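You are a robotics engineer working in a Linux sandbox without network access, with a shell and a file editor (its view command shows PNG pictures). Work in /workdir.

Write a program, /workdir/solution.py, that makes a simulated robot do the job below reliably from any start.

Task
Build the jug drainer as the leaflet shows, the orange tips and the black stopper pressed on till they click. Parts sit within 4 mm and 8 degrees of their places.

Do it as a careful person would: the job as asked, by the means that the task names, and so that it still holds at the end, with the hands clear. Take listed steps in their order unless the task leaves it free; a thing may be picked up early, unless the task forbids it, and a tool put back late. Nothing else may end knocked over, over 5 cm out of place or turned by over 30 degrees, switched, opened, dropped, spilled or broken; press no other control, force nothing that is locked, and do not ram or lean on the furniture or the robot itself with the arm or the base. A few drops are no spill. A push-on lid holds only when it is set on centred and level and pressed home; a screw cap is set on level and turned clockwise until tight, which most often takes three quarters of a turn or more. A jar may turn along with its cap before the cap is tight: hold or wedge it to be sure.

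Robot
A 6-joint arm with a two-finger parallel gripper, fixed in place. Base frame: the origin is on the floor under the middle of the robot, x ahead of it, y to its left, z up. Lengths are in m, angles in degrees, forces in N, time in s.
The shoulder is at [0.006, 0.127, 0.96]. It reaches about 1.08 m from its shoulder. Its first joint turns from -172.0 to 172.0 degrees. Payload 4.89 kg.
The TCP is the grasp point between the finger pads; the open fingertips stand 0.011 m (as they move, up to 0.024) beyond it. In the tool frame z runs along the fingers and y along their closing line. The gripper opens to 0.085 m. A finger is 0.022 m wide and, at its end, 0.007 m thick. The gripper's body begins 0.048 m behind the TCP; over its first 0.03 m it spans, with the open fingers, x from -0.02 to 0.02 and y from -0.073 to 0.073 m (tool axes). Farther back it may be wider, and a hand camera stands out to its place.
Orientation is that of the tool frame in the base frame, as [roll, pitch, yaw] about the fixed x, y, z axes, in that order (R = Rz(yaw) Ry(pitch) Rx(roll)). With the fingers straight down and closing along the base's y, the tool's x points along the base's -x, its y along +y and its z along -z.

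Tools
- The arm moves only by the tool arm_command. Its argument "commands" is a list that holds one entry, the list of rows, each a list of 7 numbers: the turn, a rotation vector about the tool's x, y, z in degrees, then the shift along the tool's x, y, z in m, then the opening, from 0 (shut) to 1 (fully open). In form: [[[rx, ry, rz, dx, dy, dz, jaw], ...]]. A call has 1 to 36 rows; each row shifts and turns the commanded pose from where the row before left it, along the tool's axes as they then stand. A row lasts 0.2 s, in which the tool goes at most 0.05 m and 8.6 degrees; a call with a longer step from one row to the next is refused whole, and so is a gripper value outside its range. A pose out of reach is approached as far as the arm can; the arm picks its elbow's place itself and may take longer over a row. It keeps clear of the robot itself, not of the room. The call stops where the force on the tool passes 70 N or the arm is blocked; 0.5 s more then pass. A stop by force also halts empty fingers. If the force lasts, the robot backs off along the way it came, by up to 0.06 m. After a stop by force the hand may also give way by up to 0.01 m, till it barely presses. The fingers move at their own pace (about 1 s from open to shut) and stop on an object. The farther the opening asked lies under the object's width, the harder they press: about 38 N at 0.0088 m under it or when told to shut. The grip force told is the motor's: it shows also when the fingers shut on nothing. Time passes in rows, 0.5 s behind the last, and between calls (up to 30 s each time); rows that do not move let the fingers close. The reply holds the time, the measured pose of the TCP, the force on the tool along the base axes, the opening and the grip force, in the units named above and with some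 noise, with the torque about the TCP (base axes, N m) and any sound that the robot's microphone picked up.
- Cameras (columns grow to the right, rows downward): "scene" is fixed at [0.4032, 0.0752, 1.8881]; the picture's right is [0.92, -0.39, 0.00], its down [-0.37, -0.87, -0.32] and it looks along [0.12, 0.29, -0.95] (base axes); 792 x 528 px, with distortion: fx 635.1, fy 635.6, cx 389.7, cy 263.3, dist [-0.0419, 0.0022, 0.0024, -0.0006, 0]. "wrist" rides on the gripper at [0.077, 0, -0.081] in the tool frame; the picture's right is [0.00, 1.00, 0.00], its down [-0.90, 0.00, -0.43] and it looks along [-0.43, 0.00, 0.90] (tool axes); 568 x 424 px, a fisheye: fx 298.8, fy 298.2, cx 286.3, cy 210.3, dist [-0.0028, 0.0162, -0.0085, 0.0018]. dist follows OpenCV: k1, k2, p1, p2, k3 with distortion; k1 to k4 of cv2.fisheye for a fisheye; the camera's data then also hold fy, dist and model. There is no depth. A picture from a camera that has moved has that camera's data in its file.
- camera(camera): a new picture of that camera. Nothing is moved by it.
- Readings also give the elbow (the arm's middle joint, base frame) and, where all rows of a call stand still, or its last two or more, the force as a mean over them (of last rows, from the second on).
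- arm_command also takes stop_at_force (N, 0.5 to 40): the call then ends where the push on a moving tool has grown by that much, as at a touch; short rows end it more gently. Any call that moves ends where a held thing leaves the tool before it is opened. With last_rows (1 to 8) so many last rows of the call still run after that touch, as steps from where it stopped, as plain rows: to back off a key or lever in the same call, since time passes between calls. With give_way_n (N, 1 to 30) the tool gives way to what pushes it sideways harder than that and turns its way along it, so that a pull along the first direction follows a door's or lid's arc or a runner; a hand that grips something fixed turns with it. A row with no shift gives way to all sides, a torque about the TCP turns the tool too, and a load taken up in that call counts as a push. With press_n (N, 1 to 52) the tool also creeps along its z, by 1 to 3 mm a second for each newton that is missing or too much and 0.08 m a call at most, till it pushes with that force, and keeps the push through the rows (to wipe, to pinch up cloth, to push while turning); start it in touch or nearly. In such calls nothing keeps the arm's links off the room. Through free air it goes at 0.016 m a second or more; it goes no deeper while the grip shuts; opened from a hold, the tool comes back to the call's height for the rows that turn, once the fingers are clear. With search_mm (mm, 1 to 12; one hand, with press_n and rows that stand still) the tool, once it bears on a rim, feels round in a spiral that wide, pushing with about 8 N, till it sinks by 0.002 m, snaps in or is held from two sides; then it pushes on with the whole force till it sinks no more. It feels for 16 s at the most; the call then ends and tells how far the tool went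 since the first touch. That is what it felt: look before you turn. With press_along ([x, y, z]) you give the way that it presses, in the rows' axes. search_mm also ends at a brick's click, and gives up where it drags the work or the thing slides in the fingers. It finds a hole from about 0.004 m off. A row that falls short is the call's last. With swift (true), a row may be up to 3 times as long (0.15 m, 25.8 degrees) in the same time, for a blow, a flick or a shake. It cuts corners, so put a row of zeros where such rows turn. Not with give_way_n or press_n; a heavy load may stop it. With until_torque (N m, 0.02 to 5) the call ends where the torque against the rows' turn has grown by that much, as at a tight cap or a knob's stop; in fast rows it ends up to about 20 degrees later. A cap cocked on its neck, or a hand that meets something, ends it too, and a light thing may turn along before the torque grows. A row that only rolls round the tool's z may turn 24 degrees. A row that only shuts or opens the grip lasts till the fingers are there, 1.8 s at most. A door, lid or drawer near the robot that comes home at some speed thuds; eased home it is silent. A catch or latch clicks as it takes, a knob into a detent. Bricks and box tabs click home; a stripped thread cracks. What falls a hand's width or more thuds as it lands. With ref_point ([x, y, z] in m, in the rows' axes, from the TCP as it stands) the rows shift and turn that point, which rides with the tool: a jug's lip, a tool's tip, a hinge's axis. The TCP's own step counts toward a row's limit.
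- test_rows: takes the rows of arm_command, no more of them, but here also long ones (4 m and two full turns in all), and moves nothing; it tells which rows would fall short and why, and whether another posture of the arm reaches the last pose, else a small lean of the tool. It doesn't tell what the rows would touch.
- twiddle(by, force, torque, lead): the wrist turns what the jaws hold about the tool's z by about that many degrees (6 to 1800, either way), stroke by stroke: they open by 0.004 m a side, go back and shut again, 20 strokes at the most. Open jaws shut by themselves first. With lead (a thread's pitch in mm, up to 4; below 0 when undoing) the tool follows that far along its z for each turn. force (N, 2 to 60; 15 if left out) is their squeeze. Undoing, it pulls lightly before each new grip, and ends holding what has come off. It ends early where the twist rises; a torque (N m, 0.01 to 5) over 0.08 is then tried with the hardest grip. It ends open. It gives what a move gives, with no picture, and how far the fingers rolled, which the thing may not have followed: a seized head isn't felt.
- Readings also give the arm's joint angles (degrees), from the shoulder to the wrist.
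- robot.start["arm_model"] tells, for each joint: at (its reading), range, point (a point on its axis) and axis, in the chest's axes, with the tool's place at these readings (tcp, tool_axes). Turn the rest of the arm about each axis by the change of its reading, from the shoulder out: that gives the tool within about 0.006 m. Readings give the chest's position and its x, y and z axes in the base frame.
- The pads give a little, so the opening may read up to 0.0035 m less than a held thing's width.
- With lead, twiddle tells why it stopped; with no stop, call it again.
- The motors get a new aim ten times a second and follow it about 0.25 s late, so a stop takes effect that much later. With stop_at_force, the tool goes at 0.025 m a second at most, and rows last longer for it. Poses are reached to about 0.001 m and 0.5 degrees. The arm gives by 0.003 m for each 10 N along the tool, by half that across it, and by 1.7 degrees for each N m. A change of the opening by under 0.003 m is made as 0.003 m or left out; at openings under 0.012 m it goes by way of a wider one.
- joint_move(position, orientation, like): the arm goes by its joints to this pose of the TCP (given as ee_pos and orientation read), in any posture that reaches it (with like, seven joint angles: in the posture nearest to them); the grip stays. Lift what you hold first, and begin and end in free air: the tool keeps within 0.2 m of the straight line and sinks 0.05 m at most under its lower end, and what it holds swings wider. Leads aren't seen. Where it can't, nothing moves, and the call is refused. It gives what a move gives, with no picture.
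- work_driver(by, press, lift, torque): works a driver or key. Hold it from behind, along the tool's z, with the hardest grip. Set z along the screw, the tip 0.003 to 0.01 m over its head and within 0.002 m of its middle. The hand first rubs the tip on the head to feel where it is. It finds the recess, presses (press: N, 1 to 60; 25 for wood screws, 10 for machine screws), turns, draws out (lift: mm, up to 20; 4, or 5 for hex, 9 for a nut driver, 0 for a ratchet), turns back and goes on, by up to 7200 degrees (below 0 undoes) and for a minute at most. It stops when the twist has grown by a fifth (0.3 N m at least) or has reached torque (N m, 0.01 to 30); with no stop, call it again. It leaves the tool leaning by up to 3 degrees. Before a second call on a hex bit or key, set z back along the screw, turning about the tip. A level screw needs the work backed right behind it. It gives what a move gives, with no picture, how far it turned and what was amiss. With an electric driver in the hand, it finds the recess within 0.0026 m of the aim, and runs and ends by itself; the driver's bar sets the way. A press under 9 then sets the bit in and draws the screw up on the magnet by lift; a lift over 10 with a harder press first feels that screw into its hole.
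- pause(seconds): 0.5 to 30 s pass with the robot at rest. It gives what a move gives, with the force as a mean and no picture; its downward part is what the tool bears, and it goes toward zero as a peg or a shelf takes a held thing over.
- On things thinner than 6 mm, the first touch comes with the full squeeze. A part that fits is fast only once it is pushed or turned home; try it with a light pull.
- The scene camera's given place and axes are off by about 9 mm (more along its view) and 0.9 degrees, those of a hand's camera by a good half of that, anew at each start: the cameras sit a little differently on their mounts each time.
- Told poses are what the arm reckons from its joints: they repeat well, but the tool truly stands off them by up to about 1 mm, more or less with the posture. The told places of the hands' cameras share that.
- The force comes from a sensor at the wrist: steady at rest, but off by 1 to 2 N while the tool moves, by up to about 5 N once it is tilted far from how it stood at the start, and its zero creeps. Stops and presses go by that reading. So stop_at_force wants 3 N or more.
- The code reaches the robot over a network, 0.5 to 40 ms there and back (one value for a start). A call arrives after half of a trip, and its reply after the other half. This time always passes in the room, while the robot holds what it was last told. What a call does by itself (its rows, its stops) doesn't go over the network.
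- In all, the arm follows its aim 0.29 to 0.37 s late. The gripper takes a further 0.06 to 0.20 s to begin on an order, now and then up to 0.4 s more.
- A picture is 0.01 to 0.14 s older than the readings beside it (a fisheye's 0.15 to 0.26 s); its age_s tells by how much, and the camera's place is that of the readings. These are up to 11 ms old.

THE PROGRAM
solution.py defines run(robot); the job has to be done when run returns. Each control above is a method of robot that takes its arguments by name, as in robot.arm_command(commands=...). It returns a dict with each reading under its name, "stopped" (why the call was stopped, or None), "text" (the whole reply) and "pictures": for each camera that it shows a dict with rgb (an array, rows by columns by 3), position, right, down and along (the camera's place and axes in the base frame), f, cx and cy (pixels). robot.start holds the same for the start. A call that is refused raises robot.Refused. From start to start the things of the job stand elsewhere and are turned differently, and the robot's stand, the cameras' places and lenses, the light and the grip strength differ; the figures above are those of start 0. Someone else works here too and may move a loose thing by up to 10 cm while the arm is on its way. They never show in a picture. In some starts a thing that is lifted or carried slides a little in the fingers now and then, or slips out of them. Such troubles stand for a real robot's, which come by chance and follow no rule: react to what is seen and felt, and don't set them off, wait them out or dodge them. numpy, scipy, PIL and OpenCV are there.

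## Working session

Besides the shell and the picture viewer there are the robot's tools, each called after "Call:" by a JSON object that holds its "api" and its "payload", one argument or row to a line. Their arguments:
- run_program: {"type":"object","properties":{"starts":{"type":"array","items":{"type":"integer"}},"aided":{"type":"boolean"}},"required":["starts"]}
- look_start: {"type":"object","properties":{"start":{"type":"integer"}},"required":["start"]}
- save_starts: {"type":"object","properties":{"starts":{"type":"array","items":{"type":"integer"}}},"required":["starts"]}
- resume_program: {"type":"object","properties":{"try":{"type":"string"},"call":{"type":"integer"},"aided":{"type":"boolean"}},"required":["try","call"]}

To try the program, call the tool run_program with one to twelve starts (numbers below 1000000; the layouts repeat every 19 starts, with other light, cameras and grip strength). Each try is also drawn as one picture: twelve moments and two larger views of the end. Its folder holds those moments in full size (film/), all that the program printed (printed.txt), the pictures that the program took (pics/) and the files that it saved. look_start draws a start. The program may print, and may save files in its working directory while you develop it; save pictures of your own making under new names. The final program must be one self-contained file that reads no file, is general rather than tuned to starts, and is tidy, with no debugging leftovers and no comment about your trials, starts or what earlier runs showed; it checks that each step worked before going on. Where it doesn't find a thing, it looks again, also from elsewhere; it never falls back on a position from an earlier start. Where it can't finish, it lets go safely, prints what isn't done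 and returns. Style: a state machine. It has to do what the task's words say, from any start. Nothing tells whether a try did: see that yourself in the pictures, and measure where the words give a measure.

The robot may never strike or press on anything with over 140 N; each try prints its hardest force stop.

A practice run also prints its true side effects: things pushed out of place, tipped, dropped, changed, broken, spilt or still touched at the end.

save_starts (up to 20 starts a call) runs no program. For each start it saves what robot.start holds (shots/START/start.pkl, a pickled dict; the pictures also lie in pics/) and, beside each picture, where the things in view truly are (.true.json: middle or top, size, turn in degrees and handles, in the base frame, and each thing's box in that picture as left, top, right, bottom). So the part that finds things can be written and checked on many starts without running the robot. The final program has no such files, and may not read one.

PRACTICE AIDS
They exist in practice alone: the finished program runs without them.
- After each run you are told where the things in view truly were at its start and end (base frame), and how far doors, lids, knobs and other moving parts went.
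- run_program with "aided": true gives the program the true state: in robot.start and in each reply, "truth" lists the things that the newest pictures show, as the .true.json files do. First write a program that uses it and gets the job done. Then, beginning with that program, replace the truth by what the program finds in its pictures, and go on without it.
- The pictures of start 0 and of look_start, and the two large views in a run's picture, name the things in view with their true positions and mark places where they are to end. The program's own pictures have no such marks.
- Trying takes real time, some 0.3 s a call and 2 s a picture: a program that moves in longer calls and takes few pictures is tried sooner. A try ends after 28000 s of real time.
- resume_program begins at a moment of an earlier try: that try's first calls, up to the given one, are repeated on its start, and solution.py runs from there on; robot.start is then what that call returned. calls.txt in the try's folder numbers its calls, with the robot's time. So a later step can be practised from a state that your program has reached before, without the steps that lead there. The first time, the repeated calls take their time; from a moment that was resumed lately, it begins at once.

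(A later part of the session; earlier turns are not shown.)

```bash
cd /workdir; cat src/c_vision.py
```

```text
# ---------------------------------------------------------------- pictures

def fingertip(gap):
    """How far the fingertips stand beyond the TCP at this opening."""
    return 24.3 - 57.15 + np.sqrt(57.15 ** 2 - (gap / 2 - 5.8) ** 2)


def told_pose(shot):
    return frame(1000 * np.array(shot["position"]), np.c_[shot["right"], shot["down"], shot["along"]])


class Picture:
    """A picture redrawn as a pinhole camera would see it, with the hand's own fingers masked out."""
    FISHEYE = np.array([[300.0, 0, 420], [0, 300, 265], [0, 0, 1]])

    def __init__(self, shot, mount, white=None, tool=None, gap=None):
        lens = np.array([[shot["f"], 0, shot["cx"]], [0, shot["fy"], shot["cy"]], [0, 0, 1]])
        raw = np.asarray(shot["rgb"], np.float32)
        dist = np.array(shot["dist"], float)
        if shot["model"] == "fisheye":
            self.lens = self.FISHEYE
            maps = cv2.fisheye.initUndistortRectifyMap(lens, dist, np.eye(3), self.lens, (840, 480), cv2.CV_32FC1)
        else:
            self.lens = lens
            maps = cv2.initUndistortRectifyMap(lens, dist, None, lens, raw.shape[1::-1], cv2.CV_32FC1)
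        self.told = told_pose(shot)
        self.camera = self.told @ mount
        self.valid = cv2.remap(np.ones(raw.shape[:2], np.uint8), *maps, cv2.INTER_NEAREST)
        self.valid = cv2.erode(self.valid, np.ones((9, 9)), borderValue=0)
        if tool is not None:
            self.mask_hand(tool, gap)
        rgb = cv2.remap(cv2.GaussianBlur(raw, (0, 0), 0.6), *maps, cv2.INTER_LINEAR)
        pixels = rgb[self.valid > 0][::7]
        self.white = np.percentile(pixels[pixels.max(1) < 245], 93, axis=0) if white is None else white
        brightest = np.percentile((pixels / self.white).max(1), 93)
        self.rgb = (rgb / (self.white * brightest)).astype(np.float32)

    def mask_hand(self, tool, gap):
        half, tip = gap / 2, fingertip(gap)
        pad = grid([-12.5, 12.5], [half - 1, half + 10], [tip + 1.5, tip - 45])
        link = np.vstack([grid([-16, 16], [half + 3, half + 22], [tip - 30]), grid([-21, 21], [4, 75], [-50])])
        for corners in (pad, pad * (1, -1, 1), link, link * (1, -1, 1), grid([-21, 21], [-75, 75], [-45, -60])):
            cv2.fillConvexPoly(self.valid, self.hull(apply(tool, corners)), 0)

    def discount(self, corners, material):
        """Keeps the pixels that a known piece accounts for from counting toward anything else."""
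        covered = cv2.fillConvexPoly(np.zeros_like(self.valid), self.hull(corners), 1)
        index = np.flatnonzero(cv2.dilate(covered, np.ones((5, 5))))
        self.materials[:, index] = self.materials[:, index] * (1 - self.suits(material, index))

    def hull(self, corners):
        return cv2.convexHull(np.clip(self.project(corners), -3000, 3000).astype(np.int32))

    def pixels(self, local):
        (fx, _, cx), (_, fy, cy), _ = self.lens.tolist()
        depth = np.maximum(local[..., 2], 1)
        return np.stack([fx * local[..., 0] / depth + cx, fy * local[..., 1] / depth + cy], -1)

    def project(self, points):
        return self.pixels(apply(inverse(self.camera), points))

    def index(self, pixels):
        """Where these pixels lie in the flattened picture; its border is never valid."""
        height, width = self.valid.shape
        return (np.clip(pixels[..., 1] + 0.5, 0, height - 1).astype(np.int32) * width
                + np.clip(pixels[..., 0] + 0.5, 0, width - 1).astype(np.int32))

    @cached_property
    def logs(self):
        return np.log(self.rgb + np.float32(0.08))

    def dots(self):
        """For each pixel: how dark the darkest small round dot near it is."""
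        light = self.logs.mean(2)
        layers = []
        for radius in (3, 5, 7):
            circle = cv2.circle(np.zeros((2 * radius + 1,) * 2, np.uint8), (radius, radius), radius, 1)
            depth = cv2.erode(light, circle) - cv2.GaussianBlur(light, (0, 0), radius / 5)
            layers.append(cv2.dilate(depth, cv2.getStructuringElement(cv2.MORPH_ELLIPSE, (4 * radius + 1,) * 2)))
        return np.max(layers, 0)

    @cached_property
    def materials(self):
        """For each material and pixel: how well the colour suits it, from 0 to 255."""
        red, green, blue = cv2.split(cv2.GaussianBlur(self.logs, (0, 0), 0.7))
        redness, yellowness, light = red - green, green - blue, self.rgb.max(2)
        grey = ramp(abs(redness - 0.02), 0.2, 0.12) * ramp(abs(yellowness - 0.04), 0.3, 0.2)
        tan = ramp(redness, 0.42, 0.34) * ramp(yellowness, 0.17, 0.27)
        maps = {
            BOARD: tan * ramp(redness, 0.03, 0.1),
            WOOD: tan * ramp(redness, -0.14, -0.05),
            ORANGE: ramp(redness, 0.3, 0.42),
            WHITE: grey * ramp(light, 0.25, 0.4),
            BLACK: grey * ramp(light, 0.5, 0.35),
            GREEN: ramp(redness, -0.08, -0.16),
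            RIM: ramp(redness, -0.02, -0.1),
            SHINY: np.ones_like(light),
            STEEL: grey,
            HOLED: ramp(abs(redness), 0.22, 0.14) * ramp(self.dots() * (1 + 2 * ramp(light, 0.9, 1.1)), 0.04, 0.16)}
        return np.array([(255 * maps[material]).astype(np.uint8).ravel() for material in range(len(maps))])

    def suits(self, material, index):
        return self.materials[material, index] / np.float32(255)


# ---------------------------------------------------------------- finding and fitting

def match(kind, poses, pictures, reach, every=1, shown=0.6):
    """For each pose, from 0 to 1: has the outline the part's colour inside and another one outside?
    It scores less where a smaller share of the outline than shown is in sight."""
    if len(poses) > 4000:
        return np.concatenate([match(kind, chunk, pictures, reach, every, shown)
                               for chunk in np.array_split(poses, len(poses) // 4000 + 1)])
    total, seen = np.zeros((2, len(poses)))
    for picture in pictures:
        local = (inverse(picture.camera) @ poses).astype(np.float32)
        axes = np.swapaxes(local[:, :3, :3], 1, 2)
        eye = -np.einsum("nij,nj->ni", axes, origin(local)) - kind.middle
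        cell = np.minimum(angle_between(eye, Z) // 15, 11) * 24 + (bearing(eye) + 180) // 15 % 24
        outline = kind.templates[cell.astype(int), ::every]
        points = outline[..., :3] @ axes + origin(local)[:, None]
        normals = outline[..., 3:6] @ axes * np.float32(reach)
        inner, outer = (picture.index(picture.pixels(points + side * normals)) for side in (-1, 1))
        valid = picture.valid.take(inner) & picture.valid.take(outer)
        logs = picture.logs.reshape(-1, 3)
        contrast = np.abs(logs.take(inner, 0) - logs.take(outer, 0)) @ np.ones(3, np.float32)
        suits = picture.suits(outline[..., 6].astype(np.int32), inner)
        total += (valid * suits * contrast ** 2 / (contrast ** 2 + 0.09)).mean(1)
        seen += valid.mean(1)
    return total / np.maximum(seen, shown * min(len(pictures), 2))


def climb(kind, poses, pictures, spread, reaches, pivots=None, tries=80):
    """Improves each pose by ever smaller random steps about its pivot; gives the poses and their scores."""
    random = np.random.default_rng(0)
    spread = np.array(spread, float)
    scores = np.zeros(len(poses))
    for reach in reaches:
        steps = random.normal(size=(len(poses), tries, 6)) * spread * random.uniform(0.2, 1, (len(poses), tries, 1))
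        steps[:, 0] = 0
        about = (shift(apply(poses, kind.middle)) if pivots is None else pivots)[:, None]
        trials = about @ nudge(steps) @ inverse(about) @ poses[:, None]
        scores = match(kind, trials.reshape(-1, 4, 4), pictures, reach).reshape(len(poses), tries)
        poses, scores = trials[np.arange(len(poses)), scores.argmax(1)], scores.max(1)
        spread *= 0.85
    return poses, scores


def attitudes(kind, tilt, step):
    """The ways a part can lie at this tilt with its middle over the origin, a step apart at its rim."""
    tilted = turn(Y, tilt) @ shift(-kind.middle)
    corners = apply(tilted, kind.corners)
    span = 360 / kind.spins if tilt % 180 == 0 else 360
    count = 1 if span < 90 else int(np.radians(span) * distance(corners[:, :2], 0).max() / (1.6 * step)) + 1
    return shift(-Z * corners[:, 2].min()) @ turn(Z, np.arange(count) * span / count) @ tilted


def peaks(kind, poses, scores, apart, most):
    """The numbers of the best poses that lie apart from one another."""
    ends = apply(poses, kind.middle + np.array([[0, 0, -0.5], [0, 0, 0.5]]) * kind.middle[2])
    order, chosen = np.argsort(-scores), []
    while len(order) and len(chosen) < most:
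        chosen.append(order[0])
        order = order[distance(ends[order], ends[order[0]]).max(1) > apart]
    return chosen


def squarest(pictures, points):
    """The three pictures that look most squarely at the points."""
    return sorted(pictures, key=lambda picture: -unit(apply(inverse(picture.camera), points))[..., 2].mean())[:3]


def freedoms(kind, step, play):
    """Shifts and turns that each move a part by about a step; with less play it keeps its height and tilt."""
    return step * np.array([1, 1, 1.5 * play, play, play, 1]) * np.repeat([1, np.degrees(1.2 / kind.radius)], 3)


def search(kind, pictures, spots, tilts, step=3.0, play=1.0):
    """Looks for parts that rest on any of the spots. Gives (score, pose) pairs."""
    turned = np.concatenate([attitudes(kind, tilt, step) for tilt in tilts])
    views = np.array([unit(apply(inverse(picture.camera), spots + Z * kind.middle[2]))[:, 2] for picture in pictures])
    found = []
    for number, picture in enumerate(pictures):
        mine = spots[views.argmax(0) == number]
        if len(mine) == 0:
            continue
        near = squarest(pictures, mine + Z * kind.middle[2])
        placed = shift(mine[::2] if len(mine) * len(turned) > 300000 else mine)
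        scores = np.array([match(kind, placed @ attitude, [picture], step, every=3).astype(np.float32)
                           for attitude in turned])
        top = np.argpartition(scores, -min(6000, scores.size), axis=None)[-6000:]
        poses = placed[top % len(placed)] @ turned[top // len(placed)]
        poses = poses[peaks(kind, poses, match(kind, poses, near, step), 3 * step, 16)]
        reaches = step * np.array([1, 1, 1, 0.8, 0.8, 0.7, 0.7, 0.7])
        poses, scores = climb(kind, poses, near, freedoms(kind, step, play), reaches)
        found += zip(scores, poses)
    return found


def measure_edges(kind, pose, picture, reach):
    """Looks across the outline for the true edges. Gives the outline's points and the planes through
    the camera that hold those edges, both in the camera's frame, and a weight for each."""
    local = inverse(picture.camera) @ pose
    points, normals, materials = kind.outline(origin(inverse(local)), int(np.clip(4 * kind.radius, 100, 600)))
    points, across = apply(local, points), unit((normals @ local[:3, :3].T)[:, :2])
    pixels = picture.pixels(points)
    offsets = np.arange(-reach - 2, reach + 2.1, 0.5)
    lines = pixels[:, None] + offsets[:, None] * across[:, None]
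    profile = sum(cv2.remap(picture.rgb, (lines + step * across[:, None, ::-1] * (-1, 1)).astype(np.float32),
                            None, cv2.INTER_LINEAR) for step in (-1, 0, 1))
    drop = (profile[:, :-2] - profile[:, 2:]) / (profile.mean((1, 2), keepdims=True) + 0.2)
    material = materials[:, None]
    strength = np.select([material == RIM, material == BLACK], [drop.mean(2), -drop.mean(2)],
                         np.sqrt((drop ** 2).mean(2)))
    suits = picture.suits(material, picture.index(lines[:, :-4] - across[:, None]))
    before, peak, after = strength[:, :-2], strength[:, 1:-1], strength[:, 2:]
    merit = np.where((peak > before) & (peak >= after), peak, 0) * (0.3 + 0.7 * suits)
    merit *= np.exp(-0.5 * (offsets[2:-2] / reach) ** 2)
    edge = np.arange(len(points)), merit.argmax(1)
    bend = np.minimum(before[edge] - 2 * peak[edge] + after[edge], -1e-9)
    offset = offsets[2:-2][edge[1]] + np.clip(0.25 * (before[edge] - after[edge]) / bend, -0.5, 0.5)
    edges = pixels + offset[:, None] * across
    planes = np.c_[across, -(across * edges).sum(1)] @ picture.lens / np.maximum(points[:, 2:], 1)
    usable = picture.valid.take(picture.index(pixels)) & picture.valid.take(picture.index(edges))
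    return points, planes, usable * (merit[edge] > 0.015) * np.minimum(merit[edge] / 0.06, 1)


def fit(kind, pose, pictures, doubt, reaches=(4, 3, 2, 2), pivot=None, calibrate=False):
    """Fits a pose to the edges in the pictures. doubt is how far it may be off: three shifts and three
    turns about the pivot's axes. With calibrate, the camera's mount in the pictures is fitted too."""
    pivot = shift(apply(pose, kind.middle)) if pivot is None else pivot
    stiffness = 1 / np.r_[doubt, [5, 5, 5, 1, 1, 1] if calibrate else [1e-4] * 6] ** 2
    change = np.zeros(12)
    for reach in reaches:
        slopes, misses, weights = [], [], []
        for picture in pictures:
            points, planes, weight = measure_edges(kind, pose, picture, reach)
            about = inverse(picture.camera) @ pivot
            pull, arm = planes @ about[:3, :3], apply(inverse(about), points)
            slopes.append(np.c_[pull, np.radians(np.cross(arm, pull)), -planes, -np.radians(np.cross(points, planes))])
            misses.append((points * planes).sum(1))
            weights.append(weight)
        slopes, misses, weights = np.vstack(slopes), np.concatenate(misses), np.concatenate(weights)
        step = np.zeros(12)
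        for _ in range(8):
            weighted = slopes.T * weights / (1 + ((misses + slopes @ step) / max(0.4, reach / 5)) ** 2)
            step = -np.linalg.solve(weighted @ slopes + np.diag(stiffness), weighted @ misses + stiffness * change)
        change += step
        pose = pivot @ nudge(step[:6]) @ inverse(pivot) @ pose
        if calibrate:
            for picture in pictures:
                picture.camera = picture.camera @ nudge(step[6:])
    return pose


def level(pose):
    """The same pose with its z straight up."""
    return shift(origin(pose)) @ turn(Z, bearing(pose[:3, 0]))


def agreement(kind, pose, pictures):
    """The share of the outline that lies on an edge in the pictures, to within about half a pixel."""
    shares = []
    for picture in pictures:
        points, planes, weight = measure_edges(kind, pose, picture, 2)
        seen = picture.valid.take(picture.index(picture.pixels(points))) > 0
        shares.append((weight / (1 + ((points * planes).sum(1) / 0.7) ** 2))[seen])
    shares = np.concatenate(shares)
    return shares.sum() / max(len(shares), 30)


def likeness(kind, pose, pictures):
    return agreement(kind, pose, pictures) + match(kind, pose[None], pictures, 1.2)[0]


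def hole_evidence(kind, pose, pictures):
    """Above zero if the part's ring of holes shows in its upper face, below if it is missing there."""
    count, radius, height = kind.holes
    circles = apply(pose @ shift(grid(range(-3, 4), range(-3, 4), [0])), ring(radius, height, count=6 * count))
    evidence = []
    for picture in pictures:
        light = picture.logs.reshape(-1, 3).take(picture.index(picture.project(circles)), 0).mean(-1)
        power = abs(np.fft.rfft(light, norm="forward")) ** 2
        share = (power[:, count] / (power[:, 6:].sum(1) + 1e-4)).max()
        evidence.append(ramp(unit(origin(inverse(pose) @ picture.camera))[2], 0.25, 0.7) * (share - 0.25))
    return np.mean(evidence)


def scrutiny(kind, pose, pictures):
    """What a close look at its edges and holes adds to the score of a fitted pose, or takes from it."""
    return agreement(kind, pose, pictures) - 0.45 + (hole_evidence(kind, pose, pictures) if kind.holes else 0)


def telltale_evidence(sign, pose, pictures):
    """Above zero if the telltale shows where this pose puts it, below if it is missing there."""
    evidence = 0
    for picture in pictures:
        squareness = unit(origin(inverse(pose) @ picture.camera)) @ sign.facing
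        light, dark = (picture.index(picture.project(apply(pose, spots))) for spots in (sign.light, sign.dark))
        if picture.valid.take(light).all():
            logs = picture.logs.mean(2)
            evidence += ramp(squareness, 0.25, 0.7) * (logs.take(light).mean() - logs.take(dark).mean() - sign.margin)
    return evidence


def is_upside_down(kind, pose, pictures):
    """Does a part in its seat look more like one that is in the wrong way up?"""
    if kind.telltales:
        return distance(follow_telltales(replace(kind, telltales=kind.telltales[:1]), pose, pictures)[:3, 2], Z) > 1
    right, wrong = (likeness(shape.crown, fit(shape.crown, pose, pictures, np.ones(6)), pictures)
                    for shape in (kind, kind.inverted))
    return wrong > right + 0.05


def follow_telltales(kind, pose, pictures):
    for sign in kind.telltales:
        pose = max(pose, pose @ sign.twin, key=lambda pose: telltale_evidence(sign, pose, pictures))
    return pose


def lay_to_rest(kind, pose, terrain):
    """The nearest pose in which the part rests flat on the ground."""
    tilt = min(kind.rests, key=lambda rest: abs(rest - angle_between(pose[:3, 2], Z)))
    heading = bearing(pose[:3, 2]) if tilt % 180 else bearing(pose[:3, 1]) - 90
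    middle = apply(pose, kind.middle)
    return shift(middle - terrain.above(terrain.ground, middle) * Z) @ turn(Z, heading) @ attitudes(kind, tilt, np.inf)[0]


def oddness(kind, pose, terrain, untouched):
    """How unlikely a pose is: sunk into the ground, or, for an untouched part, leaning or far to the back."""
    sunk = -terrain.above(terrain.ground, apply(pose, kind.corners)).min()
    back = origin(inverse(terrain.kit) @ pose)[1] - (60 if kind.jig else 0)
    return 0.3 * ramp(sunk, 4, 14) + untouched * (0.25 * ramp(pose[2, 2], 0.97, 0.85) + 0.2 * ramp(back, 100, 125))


def refine(kind, guesses, pictures, terrain, untouched):
    """Fits each guess at a part's pose, also upside down and at rest, to close pictures, and gives the
    likeliest. A part at rest is likelier than a leaning one, and an untouched one most likely upright."""
    sway = np.degrees(2 / kind.radius)
    lean = sway if kind.jig else 0.01
    guesses = np.array(guesses if kind.reversible else [*guesses, *(guess @ kind.flip for guess in guesses)])
    climbed, _ = climb(kind, guesses, pictures, [1.5, 1.5, 2.5, sway, sway, sway], [2, 2, 1.5, 1.5, 1.2, 1], tries=200)
    rated = []
    for guess in climbed:
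        free = fit(kind, guess, pictures, freedoms(kind, 1.7, 1))
        if kind.reversible and free[2, 2] < 0:
            free = free @ kind.flip
        resting, _ = climb(kind, lay_to_rest(kind, free, terrain)[None], pictures, [2, 2, 0, 0, 0, sway], [2, 1.5, 1.2])
        resting = fit(kind, resting[0], pictures, [2, 2, 0.05, lean, lean, sway], (3, 2, 2))
        for pose, bonus in ((free, 0), (resting, 0.12)):
            sunk = -terrain.above(terrain.ground, apply(pose, kind.corners)).min()
            bonus += 0.12 * (untouched and pose[2, 2] > 0.9) - 0.05 * max(sunk - 2, 0)
            rated.append((likeness(kind, pose, pictures) + bonus, pose))
    return follow_telltales(kind, best(rated)[1], pictures)


def fit_base_and_mount(guess, pictures, reaches):
    """Fits the camera's mount together with the base, whichever way round that stands.
    Gives how well they agree with the pictures, and the two poses."""
    for picture in pictures:
        picture.camera = picture.told
    tray = fit(TRAY, guess, pictures, [9, 9, 5, 0.01, 0.01, 3], reaches, calibrate=True)
    ways, scores = climb(BASE, tray @ turn(Z, [0, 180]), pictures, [2, 2, 3, 0, 0, 0.3], [2, 2, 2, 1.5, 1.5])
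    base = fit(BASE, ways[scores.argmax()], pictures, [5, 5, 5, 0.01, 0.01, 1], (8, 6, 4, 3, 2, 2, 2), calibrate=True)
    return agreement(BASE, base, pictures), (base, inverse(pictures[0].told) @ pictures[0].camera)


def settle_base(base, pictures):
    return level(fit(BASE, base, pictures, [1, 1, 0.01, 0.01, 0.01, 0.1]))


def follow_base(base, pictures):
    """Where the base stands now, if it may have been pushed."""
    guesses = []
    for kind, step, count in ((BASE, 2, 10), (TRAY, 6, 25)):
        shifts = step * np.arange(-count, count + 1)
        poses = base @ nudge(grid(shifts, shifts, [0], [0], [0], np.arange(-6, 7) * step / 2))
        guesses += [poses[number] for number in peaks(BASE, poses, match(kind, poses, pictures, step), 3 * step, 3)]
    guesses, _ = climb(BASE, np.array(guesses), pictures, [3, 3, 0, 0, 0, 1], [2.5, 2.5, 2, 2, 1.5, 1.5], tries=200)
    return max((settle_base(pose, pictures) for pose in (base, *guesses)), key=lambda pose: likeness(BASE, pose, pictures))


def find_boards(kit, pictures):
    """The top corners of the wooden boards that the parts are laid out on."""
    xs, ys = np.arange(-750, 750, 3), np.arange(-220, 190, 3)
    points = apply(kit, grid(xs, ys, [BOARD_HEIGHT]))
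    wood, seen = np.zeros((2, len(points)))
    for picture in pictures:
        index = picture.index(picture.project(points))
        weight = picture.valid.take(index) * ramp(unit(apply(inverse(picture.camera), points))[:, 2], 0.7, 0.9)
        wood += weight * picture.suits(BOARD, index)
        seen += weight
    mask = (wood > 0.5 * seen + 0.05).astype(np.uint8).reshape(len(xs), len(ys))
    mask = cv2.morphologyEx(mask, cv2.MORPH_OPEN, np.ones((3, 3)))
    boards = []
    for contour in cv2.findContours(mask, cv2.RETR_EXTERNAL, cv2.CHAIN_APPROX_SIMPLE)[0]:
        filled = cv2.morphologyEx(cv2.fillPoly(np.zeros_like(mask), [contour], 1), cv2.MORPH_OPEN, np.ones((7, 7)))
        if filled.sum() > 1500:
            cells = cv2.boxPoints(cv2.minAreaRect(np.argwhere(filled).astype(np.float32)))
            boards.append(apply(kit, np.c_[3 * cells + (xs[0], ys[0]), np.full(4, BOARD_HEIGHT)]))
    return boards
```

```bash
cd /workdir; cat src/d_plan.py src/e_hand.py
```

```text
# ---------------------------------------------------------------- room to move

SHOULDER = np.array([60.0, 0, 960])
CAMERA = np.array([77.0, 0, -81])
FULL_OPENING = 85
SPARE_OPENING = 13
LEAST_SPARE_OPENING = 7


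def posture(poses):
    """The arm's three wrist points, the way its last joint counts from, and that joint's angle."""
    along = poses[..., :3, 2]
    wrist = origin(poses) - 242 * along
    radial = (wrist - SHOULDER) * (1, 1, 0)
    sine = np.minimum(134 / distance(radial, 0), 1)[..., None]
    sideways = sine * unit(radial) + np.sqrt(1 - sine ** 2) * np.cross(Z, unit(radial))
    back = unit(np.cross(sideways, along))
    points = np.stack([wrist, wrist + 100 * back, wrist + 100 * back - 134 * sideways], -2)
    roll = np.arctan2(np.sum(np.cross(along, back) * poses[..., :3, 0], -1), np.sum(back * poses[..., :3, 0], -1))
    return points, back, np.degrees(roll)


def strain(poses, rise):
    """How awkward these tool poses are for the arm, which must also be able to rise from them."""
    points, _, roll = posture(poses)
    offset = points[..., 2, :] - SHOULDER
    stretch = np.maximum(distance(offset, 0), distance(offset + rise * Z, 0))
    lean = angle_between(poses[..., :3, 2], -Z)
    fold = distance(offset, 0)
    possible = (stretch < 808) & (fold > 240) & (distance(offset[..., :2], 0) > 150) & (abs(roll) < 160) & (lean < 64)
    strains = (lean / 50) ** 2 + (roll / 180) ** 2 / 2 + ramp(stretch, 770, 808) + ramp(fold, 280, 240)
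    return np.where(possible, strains, np.inf)


def sweep(start, goal, shares):
    """Tool poses on the straight way between two, along which the last joint stays in its range."""
    poses = start + shares[:, None, None] * (goal - start)
    along = poses[:, :3, 2] = unit(poses[:, :3, 2])
    back = posture(poses)[1]
    roll = np.radians(np.interp(shares, [0, 1], [posture(start)[2], posture(goal)[2]]))[:, None]
    poses[:, :3, 0] = back * np.cos(roll) + np.cross(along, back) * np.sin(roll)
    poses[:, :3, 1] = np.cross(along, poses[:, :3, 0])
    return poses


def block(low, high, spacing):
    return grid(*[np.linspace(a, b, int(np.ceil((b - a) / spacing)) + 1) for a, b in zip(low, high)])


def finger_points(narrow, wide):
    """The room that the fingers' ends sweep between two openings."""
    tip = fingertip(narrow)
    one = np.vstack([block((-11, narrow / 2, tip - 14), (11, wide / 2 + 7, tip), 7),
                     block((-11, narrow / 2, tip - 38), (11, wide / 2 + 13, tip - 22), 9)])
    return np.vstack([one, one * (1, -1, 1)])


def body_points(wide):
    """The room that the rest of the hand and its camera take."""
    link = block((-16, wide / 2 + 4, -38), (16, wide / 2 + 26, -26), 12)
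    palm = block((-20, -70, -72), (20, 70, -50), 14), block((-20, -60, -90), (20, 60, -86), 14)
    barrel = lathe((24, -84), (39, -94), (39, -122), (39, -150), (20, -180), (42, -180), (42, -215))
    box = block((-58, -24, -130), (-42, 24, -83), 16)
    camera = block((66, -16, -108), (98, 16, -78), 16), block((45, 0, -125), (85, 0, -110), 15)
    return np.vstack([link, link * (1, -1, 1), *palm, barrel, box, *camera])


class Terrain:
    """The heights of all that is known to stand on the table, on a grid along the base."""
    CELL = 2.0
    CORNER = np.array([-900.0, -400])
    CLUTTER_BEGINS = 135
    CLUTTER_HEIGHT = 260

    def __init__(self, kit, boards, base, obstacles):
        self.kit = kit
        self.heights = np.zeros((400, 900), np.float32)
        for corners in boards:
            self.paint(corners)
        self.paint(apply(base, slab(174, 94, [FLOOR])))
        self.ground = self.heights.copy()
        self.paint(apply(base, TRAY.corners))
        self.paint(apply(base, slab(172, 92, [FLOOR])), hollow=True)
        for piece in BASE.pieces:
            corners = piece.corners * (1, 1, 0) + FLOOR * Z if piece.hollow else piece.corners
            self.paint(apply(base, corners), piece.hollow)
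        for corners in obstacles:
            self.paint(corners)
        self.snug, self.padded = (cv2.dilate(self.heights, cv2.getStructuringElement(cv2.MORPH_ELLIPSE, (size, size)))
                                  for size in (5, 11))
        behind = self.CORNER[1] + self.CELL * np.arange(400) - self.CLUTTER_BEGINS
        self.wary = np.maximum(self.padded, self.CLUTTER_HEIGHT * ramp(behind, 0, 50)[:, None])

    def paint(self, corners, hollow=False):
        local = apply(inverse(self.kit), corners)
        cells = np.round((local[:, :2] - self.CORNER) / self.CELL).astype(np.int32)
        inside = cv2.fillConvexPoly(np.zeros(self.heights.shape, np.uint8), cv2.convexHull(cells), 1) > 0
        top = local[:, 2].max()
        self.heights[inside] = top if hollow else np.maximum(self.heights[inside], top)

    def above(self, layer, points):
        """How high the points are over one of the layers."""
        local = (points - origin(self.kit)).astype(np.float32) @ self.kit[:3, :3].astype(np.float32)
        column, row = (np.clip((local[..., axis] - self.CORNER[axis]) / self.CELL + 0.5, 0, size - 1).astype(np.int32)
                       for axis, size in enumerate(layer.shape[::-1]))
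        return local[..., 2] - layer[row, column]

    def spots(self, local):
        """The points on the ground at these places, which are given along and across the base."""
        points = apply(self.kit, np.c_[local, np.zeros(len(local))])
        return points - self.above(self.ground, points)[:, None] * Z

    def arm_clearance(self, poses, layer):
        points = posture(poses)[0][..., None, :] + lathe((20, -58), (55, -35))[::4]
        return self.above(layer, points).min((-1, -2))

    def headroom(self, poses, opening, load=None):
        """How far the hand, and a load given by points in the tool's frame, could sink on the way."""
        points = np.vstack([finger_points(opening, opening), body_points(opening)] + ([] if load is None else [load]))
        return np.minimum(self.above(self.wary, apply(poses, points)).min(-1), self.arm_clearance(poses, self.wary))

    def cost(self, poses, width, wide):
        """How bad it is to shut or open the fingers between two openings at each of the poses."""
        shape, poses = poses.shape[:-2], poses.reshape(-1, 4, 4)
        cost = strain(poses, 100) + (angle_between(poses[:, :3, 1], Z) - 90) ** 2 / 400
        left = np.flatnonzero(cost < np.inf)
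        fingers = apply(poses[left], finger_points(width, wide))
        room, near = (self.above(layer, fingers).min(-1, initial=99) for layer in (self.heights, self.snug))
        cost[left] += np.where(room < 0.7, np.inf, 0.1 * ramp(room, 2, 0.7) + 2 * ramp(near, 0.7, -3))
        left = np.flatnonzero(cost < np.inf)
        body = apply(poses[left], body_points(wide))
        room, near, doubtful = (np.minimum(self.above(layer, body).min(-1, initial=99), self.arm_clearance(poses[left], layer))
                                for layer in (self.snug, self.padded, self.wary))
        cost[left] += np.where(room < 2, np.inf, ramp(near, 12, 2) + 3 * (near < 2) + np.maximum(-doubtful, 0) / 30)
        return cost.reshape(shape)


# ---------------------------------------------------------------- grips

@dataclass
class Plan:
    """How to take a part and where to put it: the tool's pose in the part's frame, and the part's poses."""
    cost: float
    grip: np.ndarray
    width: float
    opening: float
    start: np.ndarray
    end: np.ndarray
    final: bool
    slide: float = 0


def cheapest(plans):
    return min((plan for plan in plans if plan and plan.cost < np.inf), key=lambda plan: plan.cost, default=None)


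def grips(kind, hold):
    """The tool poses in the part's frame that make this hold, and how poor a grip each one is."""
    start, end = np.array(hold.line, float)
    contact = np.linspace(start, end, int(distance(start, end)) * 2 + 1)
    aim, slant, depth = grid(hold.aims, np.arange(-180, 180, 7.5), np.arange(-10.5, 18.1, 1.5)).T
    tip = fingertip(hold.width)
    ahead = -X if hold.axis @ Z else -Z
    poses = (shift(start + aim[:, None] * (end - start)) @ frame(0 * Z, np.c_[np.cross(hold.axis, ahead), hold.axis, ahead])
             @ turn(Y, -slant) @ shift((depth - tip)[:, None] * Z))
    x, _, z = np.moveaxis(apply(inverse(poses), contact), -1, 0)
    overlap = ((abs(x) < 11) & (z < tip) & (z > tip - 37)).sum(1) / 2
    x, y, z = np.moveaxis(apply(inverse(poses), kind.surface), -1, 0)
    beside = abs(y) - hold.width / 2
    in_the_way = (abs(x) < 12.5) & (z < tip + 1) & (beside > 1) & (beside < 25 + tip - z) | (abs(x) < 25) & (z < -32)
    cost = (hold.cost + 4 * ramp(overlap, min(22, distance(start, end)), 0) ** 2 + 0.04 * (18 - depth)
            + np.minimum(abs(slant - hold.slant), 90) / 60 + abs(aim - hold.aims[0]))
    usable = (overlap >= 2.5) & ~in_the_way.any(1)
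    return poses[usable], cost[usable]


def alike(kind, pose):
    """All poses in which the part looks as in this one; a round one has a level y axis in the first."""
    if kind.round and angle_between(pose[:3, 2], Z) % 179 > 1:
        level = unit(np.cross(Z, pose[:3, 2]))
        pose = frame(origin(pose), np.c_[np.cross(level, pose[:3, 2]), level, pose[:3, 2]])
    poses = pose @ turn(Z, np.arange(kind.spins) * 360 / kind.spins)
    return np.concatenate([poses, poses @ kind.flip]) if kind.reversible else poses


def aversion(tools, shunned):
    """The extra cost of tool poses that are like those that have failed."""
    return sum(3 * ((distance(origin(tools), origin(tool)) < 15) & (distance(tools[..., :3, :3], tool[:3, :3]).max(-1) < 0.3))
               for tool in shunned)


def plan_move(kind, pose, ends, penalties, terrain, shunned, final=False, tight=False, askew=False):
    """The cheapest plan that takes the part from its pose to one of the ends, or None.
    In a tight spot the fingers may open less, and a makeshift hold will do for setting the part down.
    With askew the pads meet the part at an angle."""
    starts, plans = alike(kind, pose), []
    turning = (3 - np.einsum("aij,bij->ab", starts[:, :3, :3], ends[:, :3, :3])) / 12
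    holds = [*kind.holds, *kind.makeshifts] if tight and not final else kind.holds
    for hold, spare in product(holds, [SPARE_OPENING, LEAST_SPARE_OPENING] if tight else [SPARE_OPENING]):
        opening = hold.width + spare
        poses, costs = grips(kind, hold)
        if askew:
            pads = shift((fingertip(hold.width) - 6) * Z)
            skews = pads @ turn([X, -X, Z, -Z], 16) @ inverse(pads)
            poses, costs = (poses[:, None] @ skews).reshape(-1, 4, 4), costs.repeat(len(skews))
        tools = starts @ poses[:, None]
        taking = terrain.cost(tools, hold.width, opening) + aversion(tools, shunned) + (SPARE_OPENING - spare) / 6
        left = np.flatnonzero(taking.min(1) < np.inf)
        if len(left):
            putting = terrain.cost(ends @ poses[left, None], hold.width, opening) + penalties
            total = costs[left, None, None] + taking[left, :, None] + putting[:, None] + turning
            grip, start, end = least = np.unravel_index(total.argmin(), total.shape)
            plans.append(Plan(total[least], poses[left[grip]], hold.width, opening, starts[start], ends[end], final))
    return cheapest(plans)


def plan_shove(kind, pose, terrain, terrain_with_part, shunned):
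    """A pose for the shut fingers beside the part, and a level way for them that shoves the part
    to where it has more room; or None."""
    body, middle = apply(pose, kind.surface), apply(pose, kind.middle)
    floor = max(body[:, 2].min(), middle[2] - terrain.above(terrain.ground, middle))
    heading, lean, setback = grid(np.arange(0, 360, 15), [140, 160, 180, 200, 220], [17, 27]).T
    turns = turn(Z, heading) @ turn(Y, lean)
    lowest = apply(turns, finger_points(0, 0))[..., 2].min(1)
    turns = shift(np.c_[-fingertip(0) * turns[:, :2, 2], floor + 2.5 - lowest]) @ turns
    options = []

    def snagged(points):
        return (terrain.above(terrain.heights, points) < -2.5).mean()

    for ahead in (terrain.kit @ turn(Z, np.arange(0, 360, 15)))[:, :3, 0]:
        in_line = abs((body - middle) @ np.cross(Z, ahead)) < 12
        rear = middle * (1, 1, 0) + ((body - middle) @ ahead)[in_line].min(initial=0) * ahead
        tools = shift(rear - setback[:, None] * ahead) @ turns
        cost = terrain_with_part.cost(tools, 0, 0) + aversion(tools, shunned)
        for length in range(10, 131, 10):
            before, after = (abs(apply(inverse(terrain.kit), middle + step * ahead)[1]) for step in (0, length))
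            moved, ways = body + length * ahead, (length + setback - 9)[:, None] * ahead
            cost = np.maximum(cost, terrain.cost(shift(ways) @ tools, 0, 0))
            jam = max(snagged(moved) - snagged(body), 0)
            if jam > 0.01 and length > 20 or after > max(before, 100) or cost.min() == np.inf:
                break
            around = moved[::7, None] * (1, 1, 0) + lathe((12, floor + 3), (45, floor + 60))[::2]
            crowding = (terrain.above(terrain.heights, around) < 0).mean()
            if length >= 20:
                merit = -cost.min() - 40 * crowding - 60 * jam - length / 100
                options.append((merit, (tools[cost.argmin()], ways[cost.argmin()])))
    return best(options)[1]

# ---------------------------------------------------------------- the hand

class Slipped(Exception):
    """The held part has left the fingers."""


class Blocked(Exception):
    """The arm did not get where it was sent."""


class Hand:
    """The arm, its gripper and its camera. Rows count from the commanded pose, so that is kept in aim."""

    def __init__(self, robot):
        self.robot = robot
        self.mount = np.eye(4)
        self.white = None
        self.opening = FULL_OPENING
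        self.held_width = None
        self.clicked = False
        self.read(robot.start)
        self.aim = self.pose
        self.bracket = inverse(self.pose) @ told_pose(robot.start["pictures"]["wrist"])

    def read(self, reply):
        axes = Rotation.from_euler("xyz", reply["orientation"], degrees=True).as_matrix()
        self.pose = frame(1000 * np.array(reply["ee_pos"]), axes)
        self.gap = 1000 * reply["finger_gap"]
        self.force = np.array(reply["ft_force"])
        self.stopped = reply.get("stopped")
        self.clicked |= any(sound in str(reply.get("heard")) for sound in ("snap", "click"))

    @property
    def across(self):
        """The level direction square to the closing line, in which a held part can swing."""
        return unit(np.cross(self.pose[:3, 1], Z))

    def send(self, steps, **options):
        rows = [[*map(float, step), self.opening / FULL_OPENING] for step in steps]
        self.read(self.robot.arm_command(commands=[rows], **options))
        if self.stopped:
            self.aim = self.pose
        self.check_load()

    def check_load(self):
        if self.held_width and ("left the tool" in str(self.stopped) or self.gap < self.held_width - 2.5):
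            self.held_width = None
            raise Slipped

    def move(self, goal, pace=40.0, touch=None):
        """Goes straight to a pose, by at most pace in a row. With touch, a force in N, it stops at a
        push of that size, and tells whether it did."""
        shares = np.linspace(0, 1, 41)
        way = sweep(self.aim, goal, shares)
        effort = np.cumsum([0] + [max(distance(origin(a), origin(b)) / pace, distance(rotation_vector(a, b), 0) / 7.5, 1e-6)
                                  for a, b in zip(way, way[1:])])
        times = np.linspace(0, 1, int(effort[-1] * (1 if touch else 1.5)) + 2)
        if not touch:
            times = np.r_[times ** 2 * (3 - 2 * times), 1]
        way = sweep(self.aim, goal, np.interp(times * effort[-1], effort, shares))
        steps = [np.r_[rotation_vector(a, b), origin(inverse(a) @ b) / 1000] for a, b in zip(way, way[1:])]
        for first in range(0, len(steps), 36):
            self.send(steps[first:first + 36], **({"stop_at_force": touch} if touch else {}))
            if self.stopped and touch:
                return True
            if self.stopped:
                raise Blocked
        error = np.r_[origin(inverse(goal) @ self.pose), rotation_vector(goal, self.pose)]
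        if distance(error[:3], 0) > 6 or distance(error[3:], 0) > 3:
            self.aim = self.pose
            raise Blocked
        settled = distance(origin(goal), origin(way[0])) < 45
        self.aim = goal @ nudge(error * (1 if distance(error[:3], 0) > 2.5 else 0.3 * settled))
        return False

    def rise(self, height, pace=25.0):
        self.move(shift(height * Z) @ self.aim, pace)

    def travel(self, goal, terrain, load=None, margin=35):
        """Goes up, across and down again, so that hand and load pass over everything by the margin."""
        way = sweep(self.aim, goal, np.linspace(0, 1, 60))
        needed = origin(way)[:, 2] + margin - terrain.headroom(way, max(self.gap, self.opening), load)
        ends = origin(way)[[0, -1], 2]
        if np.all(needed <= origin(way)[:, 2] + 5):
            self.move(goal)
            return
        halves = np.maximum([needed[:31].max(), needed[30:].max()], ends.min())
        if abs(halves[0] - halves[1]) < 70:
            halves[:] = halves.max()
        for station, half in ((0, 0), (30, 0), (30, 1), (-1, 1)) if np.ptp(halves) else ((0, 0), (-1, 1)):
            pose = shift(max(halves[half] - origin(way[station])[2], 0) * Z) @ way[station]
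            if abs(pose - self.aim).max() > 0.05:
                self.move(pose, 40 if load is None else 30)
        cramped = load is not None or needed[-1] > ends[1] + margin - 10
        if halves[1] > ends[1] + 0.05 and self.move(goal, 22, touch=12 if cramped else None):
            raise Blocked

    def open(self, opening):
        self.held_width = None
        if abs(min(opening, FULL_OPENING) - self.opening) > 0.1:
            self.opening = min(opening, FULL_OPENING)
            self.send(np.zeros((2, 6)))

    def take(self, width):
        """Shuts the fingers, and tells whether a thing of about this width is between them."""
        self.open(0)
        if max(width - 5, width / 2) < self.gap < width + 3:
            self.held_width = self.gap
        self.clicked = False
        return self.held_width is not None

    def press(self, force, **options):
        down = [float(share) for share in -self.aim[2, :3]]
        self.send(np.zeros((10, 6)), press_n=force, press_along=down, **options)
        self.send([np.r_[0, 0, 0, -np.array(down) * 0.0004 * max(self.force[2], 0)], np.zeros(6)])
        self.aim = self.pose

    def look(self, camera="wrist"):
        shot = self.robot.camera(camera=camera)["pictures"][camera]
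        if camera != "wrist":
            return Picture(shot, np.eye(4))
        self.pose = told_pose(shot) @ inverse(self.bracket)
        return Picture(shot, self.mount, self.white, self.pose, self.gap)
```

```bash
cd /workdir; sed -n 1,290p src/f_job.py
```

```text
# ---------------------------------------------------------------- the job

@dataclass(eq=False)
class Part:
    """One of the kit's parts: its pose if that is known, the place that it was first taken from,
    and the number of its seat once it is built in."""
    kind: Kind
    pose: np.ndarray = None
    source: np.ndarray = None
    seat: int = None

    @property
    def middle(self):
        return apply(self.pose, self.kind.middle)

    @property
    def tilt(self):
        tilt = angle_between(self.pose[:3, 2], Z)
        return min(tilt, 180 - tilt) if self.kind.reversible else tilt


class Builder:
    """The state machine. Each state is a method that returns the next one, or None at the end.

    find_base > calibrate > survey > choose > locate > pick > carry > align > insert > verify > choose ...
    A part that is not where it was leads to seek. One that cannot go straight to its seat passes through
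    set_down or shove and is located anew; one that has not clicked passes through press_home. A slip leads
    to recover, a blocked arm to back_off. After rough going, and when no step is left, inspect looks the
    drainer over; give_up ends a job that cannot be finished.
    """
    MOST_ATTEMPTS = 22
    MOST_REPAIRS = 6
    USUAL_TABLE_HEIGHT = 710

    def __init__(self, robot):
        self.robot = robot
        self.hand = Hand(robot)
        self.home = self.hand.pose
        self.parts = [Part(kind) for kind in LEAFLET_ORDER for _ in kind.seats]
        self.base = self.kit = self.first_pictures = None
        self.kind = self.seat = self.part = self.plan = None
        self.boards, self.jigs, self.empty_places, self.misses, self.shunned = [], [], [], [], []
        self.attempts = self.insertions = self.blocks = self.surveys = self.repairs = 0

    def run(self):
        state = self.find_base
        while state:
            try:
                state = state()
            except Slipped:
                state = self.recover
            except (Blocked, self.robot.Refused):
                state = self.back_off

    # ------------------------------------------------------------ what is known

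    def known(self, without=None):
        return [part for part in self.parts if part.pose is not None and part is not without]

    def known_pieces(self, without=None):
        return [(apply(part.pose if part.seat is None else self.seat_pose(part.kind, part.seat), piece.corners), piece.material)
                for part in self.known(without) for piece in part.kind.pieces if piece.facing is None]

    def terrain(self, without=None):
        return Terrain(self.kit, self.boards, self.base, self.jigs + [corners for corners, _ in self.known_pieces(without)])

    def open_steps(self):
        built = {(part.kind, part.seat) for part in self.parts}
        return [(kind, seat) for kind in LEAFLET_ORDER for seat in range(len(kind.seats)) if (kind, seat) not in built]

    def seat_pose(self, kind, seat):
        return self.base @ shift(kind.seats[seat])

    def open_seats_near(self, point, radius):
        return [seat for kind, seat in self.open_steps()
                if kind is self.kind and distance(origin(self.seat_pose(kind, seat))[:2], point[:2]) < radius]

    def credit(self, part, score, pose):
        """The score of a sighting of the part, less what speaks against it: that another part or a jig is there,
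        that the place has proved empty or the fingers have missed there, or that it looked the same before
        the part was taken from elsewhere."""
        kind, middle = part.kind, apply(pose, part.kind.middle)
        taken = [(other.middle, max(18, 0.6 * kind.radius) if other.kind is kind and other.seat is None else 12)
                 for other in self.known(without=part)]
        taken += [(jig.mean(0), 14) for jig in self.jigs] + [(place, 8) for place in self.empty_places]
        if any(distance(middle, place) < radius for place, radius in taken):
            return 0
        score -= min(0.12 * sum(distance(middle, place) < 15 for place in self.misses), 0.3)
        if part.source is None or distance(middle, part.source) < kind.radius:
            return score
        return score - 1.5 * max(match(kind, pose[None], self.first_pictures, 2.5)[0] - 0.35, 0)

    def best_sighting(self, part, sightings, pictures, leniency=1.0, play=1.0):
        """Of (score, pose) pairs, the pose that is most surely this part's, or None."""
        kind, least = part.kind, leniency * part.kind.least_score
        credited = [(self.credit(part, score, pose), pose) for score, pose in sightings if score > 0.8 * least]
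        terrain, rated = self.terrain(), []
        for score, pose in sorted(credited, key=lambda pair: -pair[0])[:40]:
            if score > 0.8 * least:
                near = squarest(pictures, apply(pose, kind.middle))
                pose = fit(kind, pose, near, freedoms(kind, 1.7, play))
                rated.append((score + scrutiny(kind, pose, near) - oddness(kind, pose, terrain, part.source is None), pose))
        score, pose = best(rated)
        return pose if score > 0.9 * least else None

    def spots_near(self, point, radius):
        offsets = grid(*[np.arange(-radius, radius + 1, 3)] * 2)
        return self.terrain().spots(apply(inverse(self.kit), point)[:2] + offsets[distance(offsets, 0) <= radius])

    # ------------------------------------------------------------ looking

    def look_at(self, target, reach, heading=0, lean=0, side=0):
        """Takes a picture of a point from about this distance and direction, as near as the arm can get."""
        terrain = self.terrain()
        changes = grid([0, -30, 30], [0, -12, 12, 24, 36], [0, -10, 10, -20, 20], [1, 1.15, 1.35, 1.6, 2])
        turns = (turn(Z, bearing(self.kit[:3, 1]) + heading + changes[:, 0]) @ turn(Y, 180)
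                 @ turn(X, side + changes[:, 2]) @ turn(Y, -lean - changes[:, 1]))
        poses = shift(target) @ turns @ shift(-CAMERA - reach * changes[:, 3:] * unit(np.array([-0.2, 0, 1])))
        cost = (abs(changes[:, :3]) / (40, 20, 15)).sum(1) + 4 * np.log(changes[:, 3]) + strain(poses, 40)
        cost += np.maximum(30 - terrain.headroom(poses, FULL_OPENING), 0) / 2
        try:
            self.hand.travel(poses[cost.argmin()], terrain, margin=25)
        except Blocked:
            if self.hand.stopped:
                raise
        self.hand.open(FULL_OPENING)
        return self.hand.look()

    def look_closely(self, part):
        """Two pictures of a part from left and right; of a lying one also a third, of its nearer end."""
        reach = 170 + part.kind.radius
        pictures = [self.look_at(part.middle, reach, lean=15, side=side) for side in (-18, 18)]
        if 45 < part.tilt < 150:
            along, across = unit((inverse(self.kit) @ part.pose)[:2, 2]) * 45
            pictures.append(self.look_at(part.middle, reach, lean=abs(across) - 8, side=np.sign(across) * along))
        return pictures

    def discount_known(self, pictures):
        for corners, material in self.known_pieces():
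            for picture in pictures:
                picture.discount(corners, material)

    def rise_clear(self):
        self.hand.rise(max(origin(self.kit)[2] + 220 - origin(self.hand.aim)[2], 0))

    def adopt_base(self, pose):
        self.base = level(pose)
        away = self.base[:3, 1] @ (origin(self.base) - SHOULDER) > 0
        self.kit = self.base if away else self.base @ turn(Z, 180)

    # ------------------------------------------------------------ states: finding the kit

    def find_base(self):
        hand = self.hand
        spots = grid(np.arange(-300, 1000, 16), np.arange(-1000, 1000, 16), [self.USUAL_TABLE_HEIGHT])
        spots = spots[abs(distance(spots[:, :2], 0) - 700) < 350]
        for swing in (0, 35, -35, 70, -70):
            hand.move(shift(100 * Z) @ turn(Z, swing) @ self.home)
            guesses = [(*best(search(TRAY, [picture], spots, [0], step=16)), origin(picture.camera))
                       for picture in (hand.look("scene"), hand.look())]
            for score, pose, eye in sorted(guesses, key=lambda guess: -guess[0]):
                if score < TRAY.least_score:
                    break
                ray = origin(pose) - eye
                self.adopt_base(shift(ray / ray[2] * (self.USUAL_TABLE_HEIGHT - origin(pose)[2])) @ pose)
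                pictures = [self.look_at(origin(self.base), 430, side=side) for side in (-15, 15)]
                near = origin(self.base) + grid(*[np.arange(-100, 101, 10)] * 2, np.arange(-60, 61, 20))
                score, pose = best(search(TRAY, pictures, near, [0], step=8))
                if score > TRAY.least_score + 0.2:
                    self.adopt_base(pose)
                    hand.white = np.mean([picture.white for picture in pictures], 0)
                    return self.calibrate
        return self.give_up

    def calibrate(self):
        """Measures the camera's mount and the base, from four sides and from points along it."""
        for reach, least in ((260, 0.52), (300, 0.46), (235, 0.38)):
            pictures = [self.look_at(apply(self.kit, (0, -10, FLOOR)), reach, *direction)
                        for direction in ((0, -25, 0), (80, -15, 15), (0, 10, 0), (-80, -15, -15))]
            pictures += [self.look_at(apply(self.kit, (x, -35, 0)), reach + 70) for x in (220, 110, -110, -220)]
            score, (base, mount) = best(fit_base_and_mount(shift(rise * Z) @ self.base, pictures, reaches)
                                        for rise in (0, 7, -7) for reaches in ((16, 12, 8, 6, 4), (8, 6, 4)))
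            if score > least:
                self.hand.mount = mount
                self.adopt_base(base)
                return self.survey
        return self.give_up

    def survey(self):
        """Scans the table for the boards and for the parts whose places are not known.
        Before the first step these all stand upright, and it scans anew from elsewhere while one is missing."""
        fresh = self.kind is None
        lean, stagger = ((0, 0), (-15, 60), (12, -40))[self.surveys % 3]
        self.rise_clear()
        pictures = [self.look_at(apply(self.kit, (x + stagger, -35, 0)), 330, lean=lean) for x in range(-480, 600, 118)]
        if self.surveys == 0:
            self.first_pictures, self.boards = deepcopy(pictures), find_boards(self.kit, pictures)
        self.surveys += 1
        depths = np.arange(-210, 160, 3) if fresh else np.arange(-165, 250, 3)
        spots = self.terrain().spots(grid(np.arange(-660, 780, 3), depths))
        leniency, play = (0.8, 0.15) if fresh else (1, 1)
        for kind in LEAFLET_ORDER if fresh else [self.kind]:
            missing = [part for part in self.parts if part.kind is kind and part.pose is None]
            self.discount_known(pictures)
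            sightings = search(kind, pictures, spots, [0] if fresh else kind.rests, play=play) if missing else []
            for part in missing:
                part.pose = self.best_sighting(part, sightings, pictures, leniency, play)
                if fresh and kind.jig and part.pose is not None:
                    foot = level(part.pose)
                    foot[2, 3] = origin(self.kit)[2] + BOARD_HEIGHT
                    self.jigs += [apply(foot, corners) for corners in kind.jig]
        self.empty_places = []
        return self.survey if fresh and len(self.known()) < len(self.parts) and self.surveys < 3 else self.choose

    # ------------------------------------------------------------ states: building in one part

    def choose(self):
        """Takes up the leaflet's next step, with the nearest loose part of its kind."""
        steps = self.open_steps()
        if not steps:
            return self.inspect
        if steps[0] != (self.kind, self.seat):
            self.kind, self.seat = steps[0]
            self.attempts, self.blocks, self.part = 0, 0, None
            self.empty_places, self.misses, self.shunned = [], [], []
        self.attempts += 1
        if self.attempts > self.MOST_ATTEMPTS:
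            return self.give_up
        loose = [part for part in self.known() if part.kind is self.kind and part.seat is None]
        if not loose:
            self.attempts += 4
            return self.survey
        if self.part not in loose:
            self.part = min(loose, key=lambda part: distance(part.middle, origin(self.seat_pose(self.kind, self.seat))))
        return self.locate

    def locate(self):
        """Measures the part from close by, and finds which way up it is."""
        part, kind = self.part, self.kind
        pictures = self.look_closely(part)
        for seat in self.open_seats_near(part.middle, 12):
            if self.sits(part, seat, pictures):
                self.seat = seat
                return self.press_home if kind.clicks else self.verify
        spots = self.spots_near(part.middle, 12)
        spots = np.vstack([spots, spots * (1, 1, 0) + apply(part.pose, kind.corners)[:, 2].min() * Z])
        guesses = [part.pose] + [self.best_sighting(part, search(kind, pictures, spots, [tilt]), pictures, 0.8) for tilt in kind.rests]
        pose = refine(kind, [guess for guess in guesses if guess is not None], pictures, self.terrain(), part.source is None)
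        score = match(kind, pose[None], pictures, 1.5)[0] + scrutiny(kind, pose, pictures)
        if self.credit(part, score, pose) < 0.72 * kind.least_score:
            self.empty_places.append(part.middle)
            return self.seek
        part.pose = pose
        for seat in self.open_seats_near(part.middle, 5) if kind.clicks else []:
            if abs(part.middle - apply(self.seat_pose(kind, seat), kind.middle))[2] < 12:
                self.seat = seat
                return self.press_home
        return self.pick

    def seek(self):
        """Looks for the part round about its last place: in the seats, lying flat, and then leaning."""
        part, kind = self.part, self.kind
        place, part.pose = part.middle * (1, 1, 0) + origin(self.kit) * Z, None
        self.rise_clear()
        pictures = [self.look_at(place, 310, lean=lean, side=side) for lean, side in ((5, -20), (-18, 0), (5, 20))]
        seats = self.open_seats_near(place, 170)
        for seat in seats:
            found = Part(kind)
            self.sits(found, seat, pictures)
            if found.pose is not None and self.credit(part, 1, found.pose) > 0.6:
                part.pose = found.pose
                return self.choose
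        self.discount_known(pictures)
        spots = self.spots_near(place, 170)
        spots = np.vstack([spots, spots[spots[:, 2] > origin(self.kit)[2] + 15] + 13 * Z,
                           *(origin(self.seat_pose(kind, seat)) + block((-6, -6, 0), (6, 6, 68), 4) for seat in seats)])
        for tilts in (kind.rests, kind.leanings):
            part.pose = self.best_sighting(part, search(kind, pictures, spots, tilts), pictures)
            if part.pose is not None:
                return self.choose
        return self.survey

    def free_places(self, terrain):
        """Level poses, turned all ways, at a point on the bare table beside the kit with room round it."""
        points = apply(self.kit, grid(np.arange(480, 700, 10), [-40, -20, 0], [1]))
        around = points[:, None] + lathe((0, 0), (40, 0), (70, 0), (100, 0))
        crowding = (terrain.above(terrain.heights, around) < 0).sum(1)
        return shift(points[(crowding + distance(points, origin(self.kit)) / 100).argmin()]) @ turn(Z, np.arange(0, 360, 30))

    def make_plan(self, part, terrain, shunned, tight=False):
```

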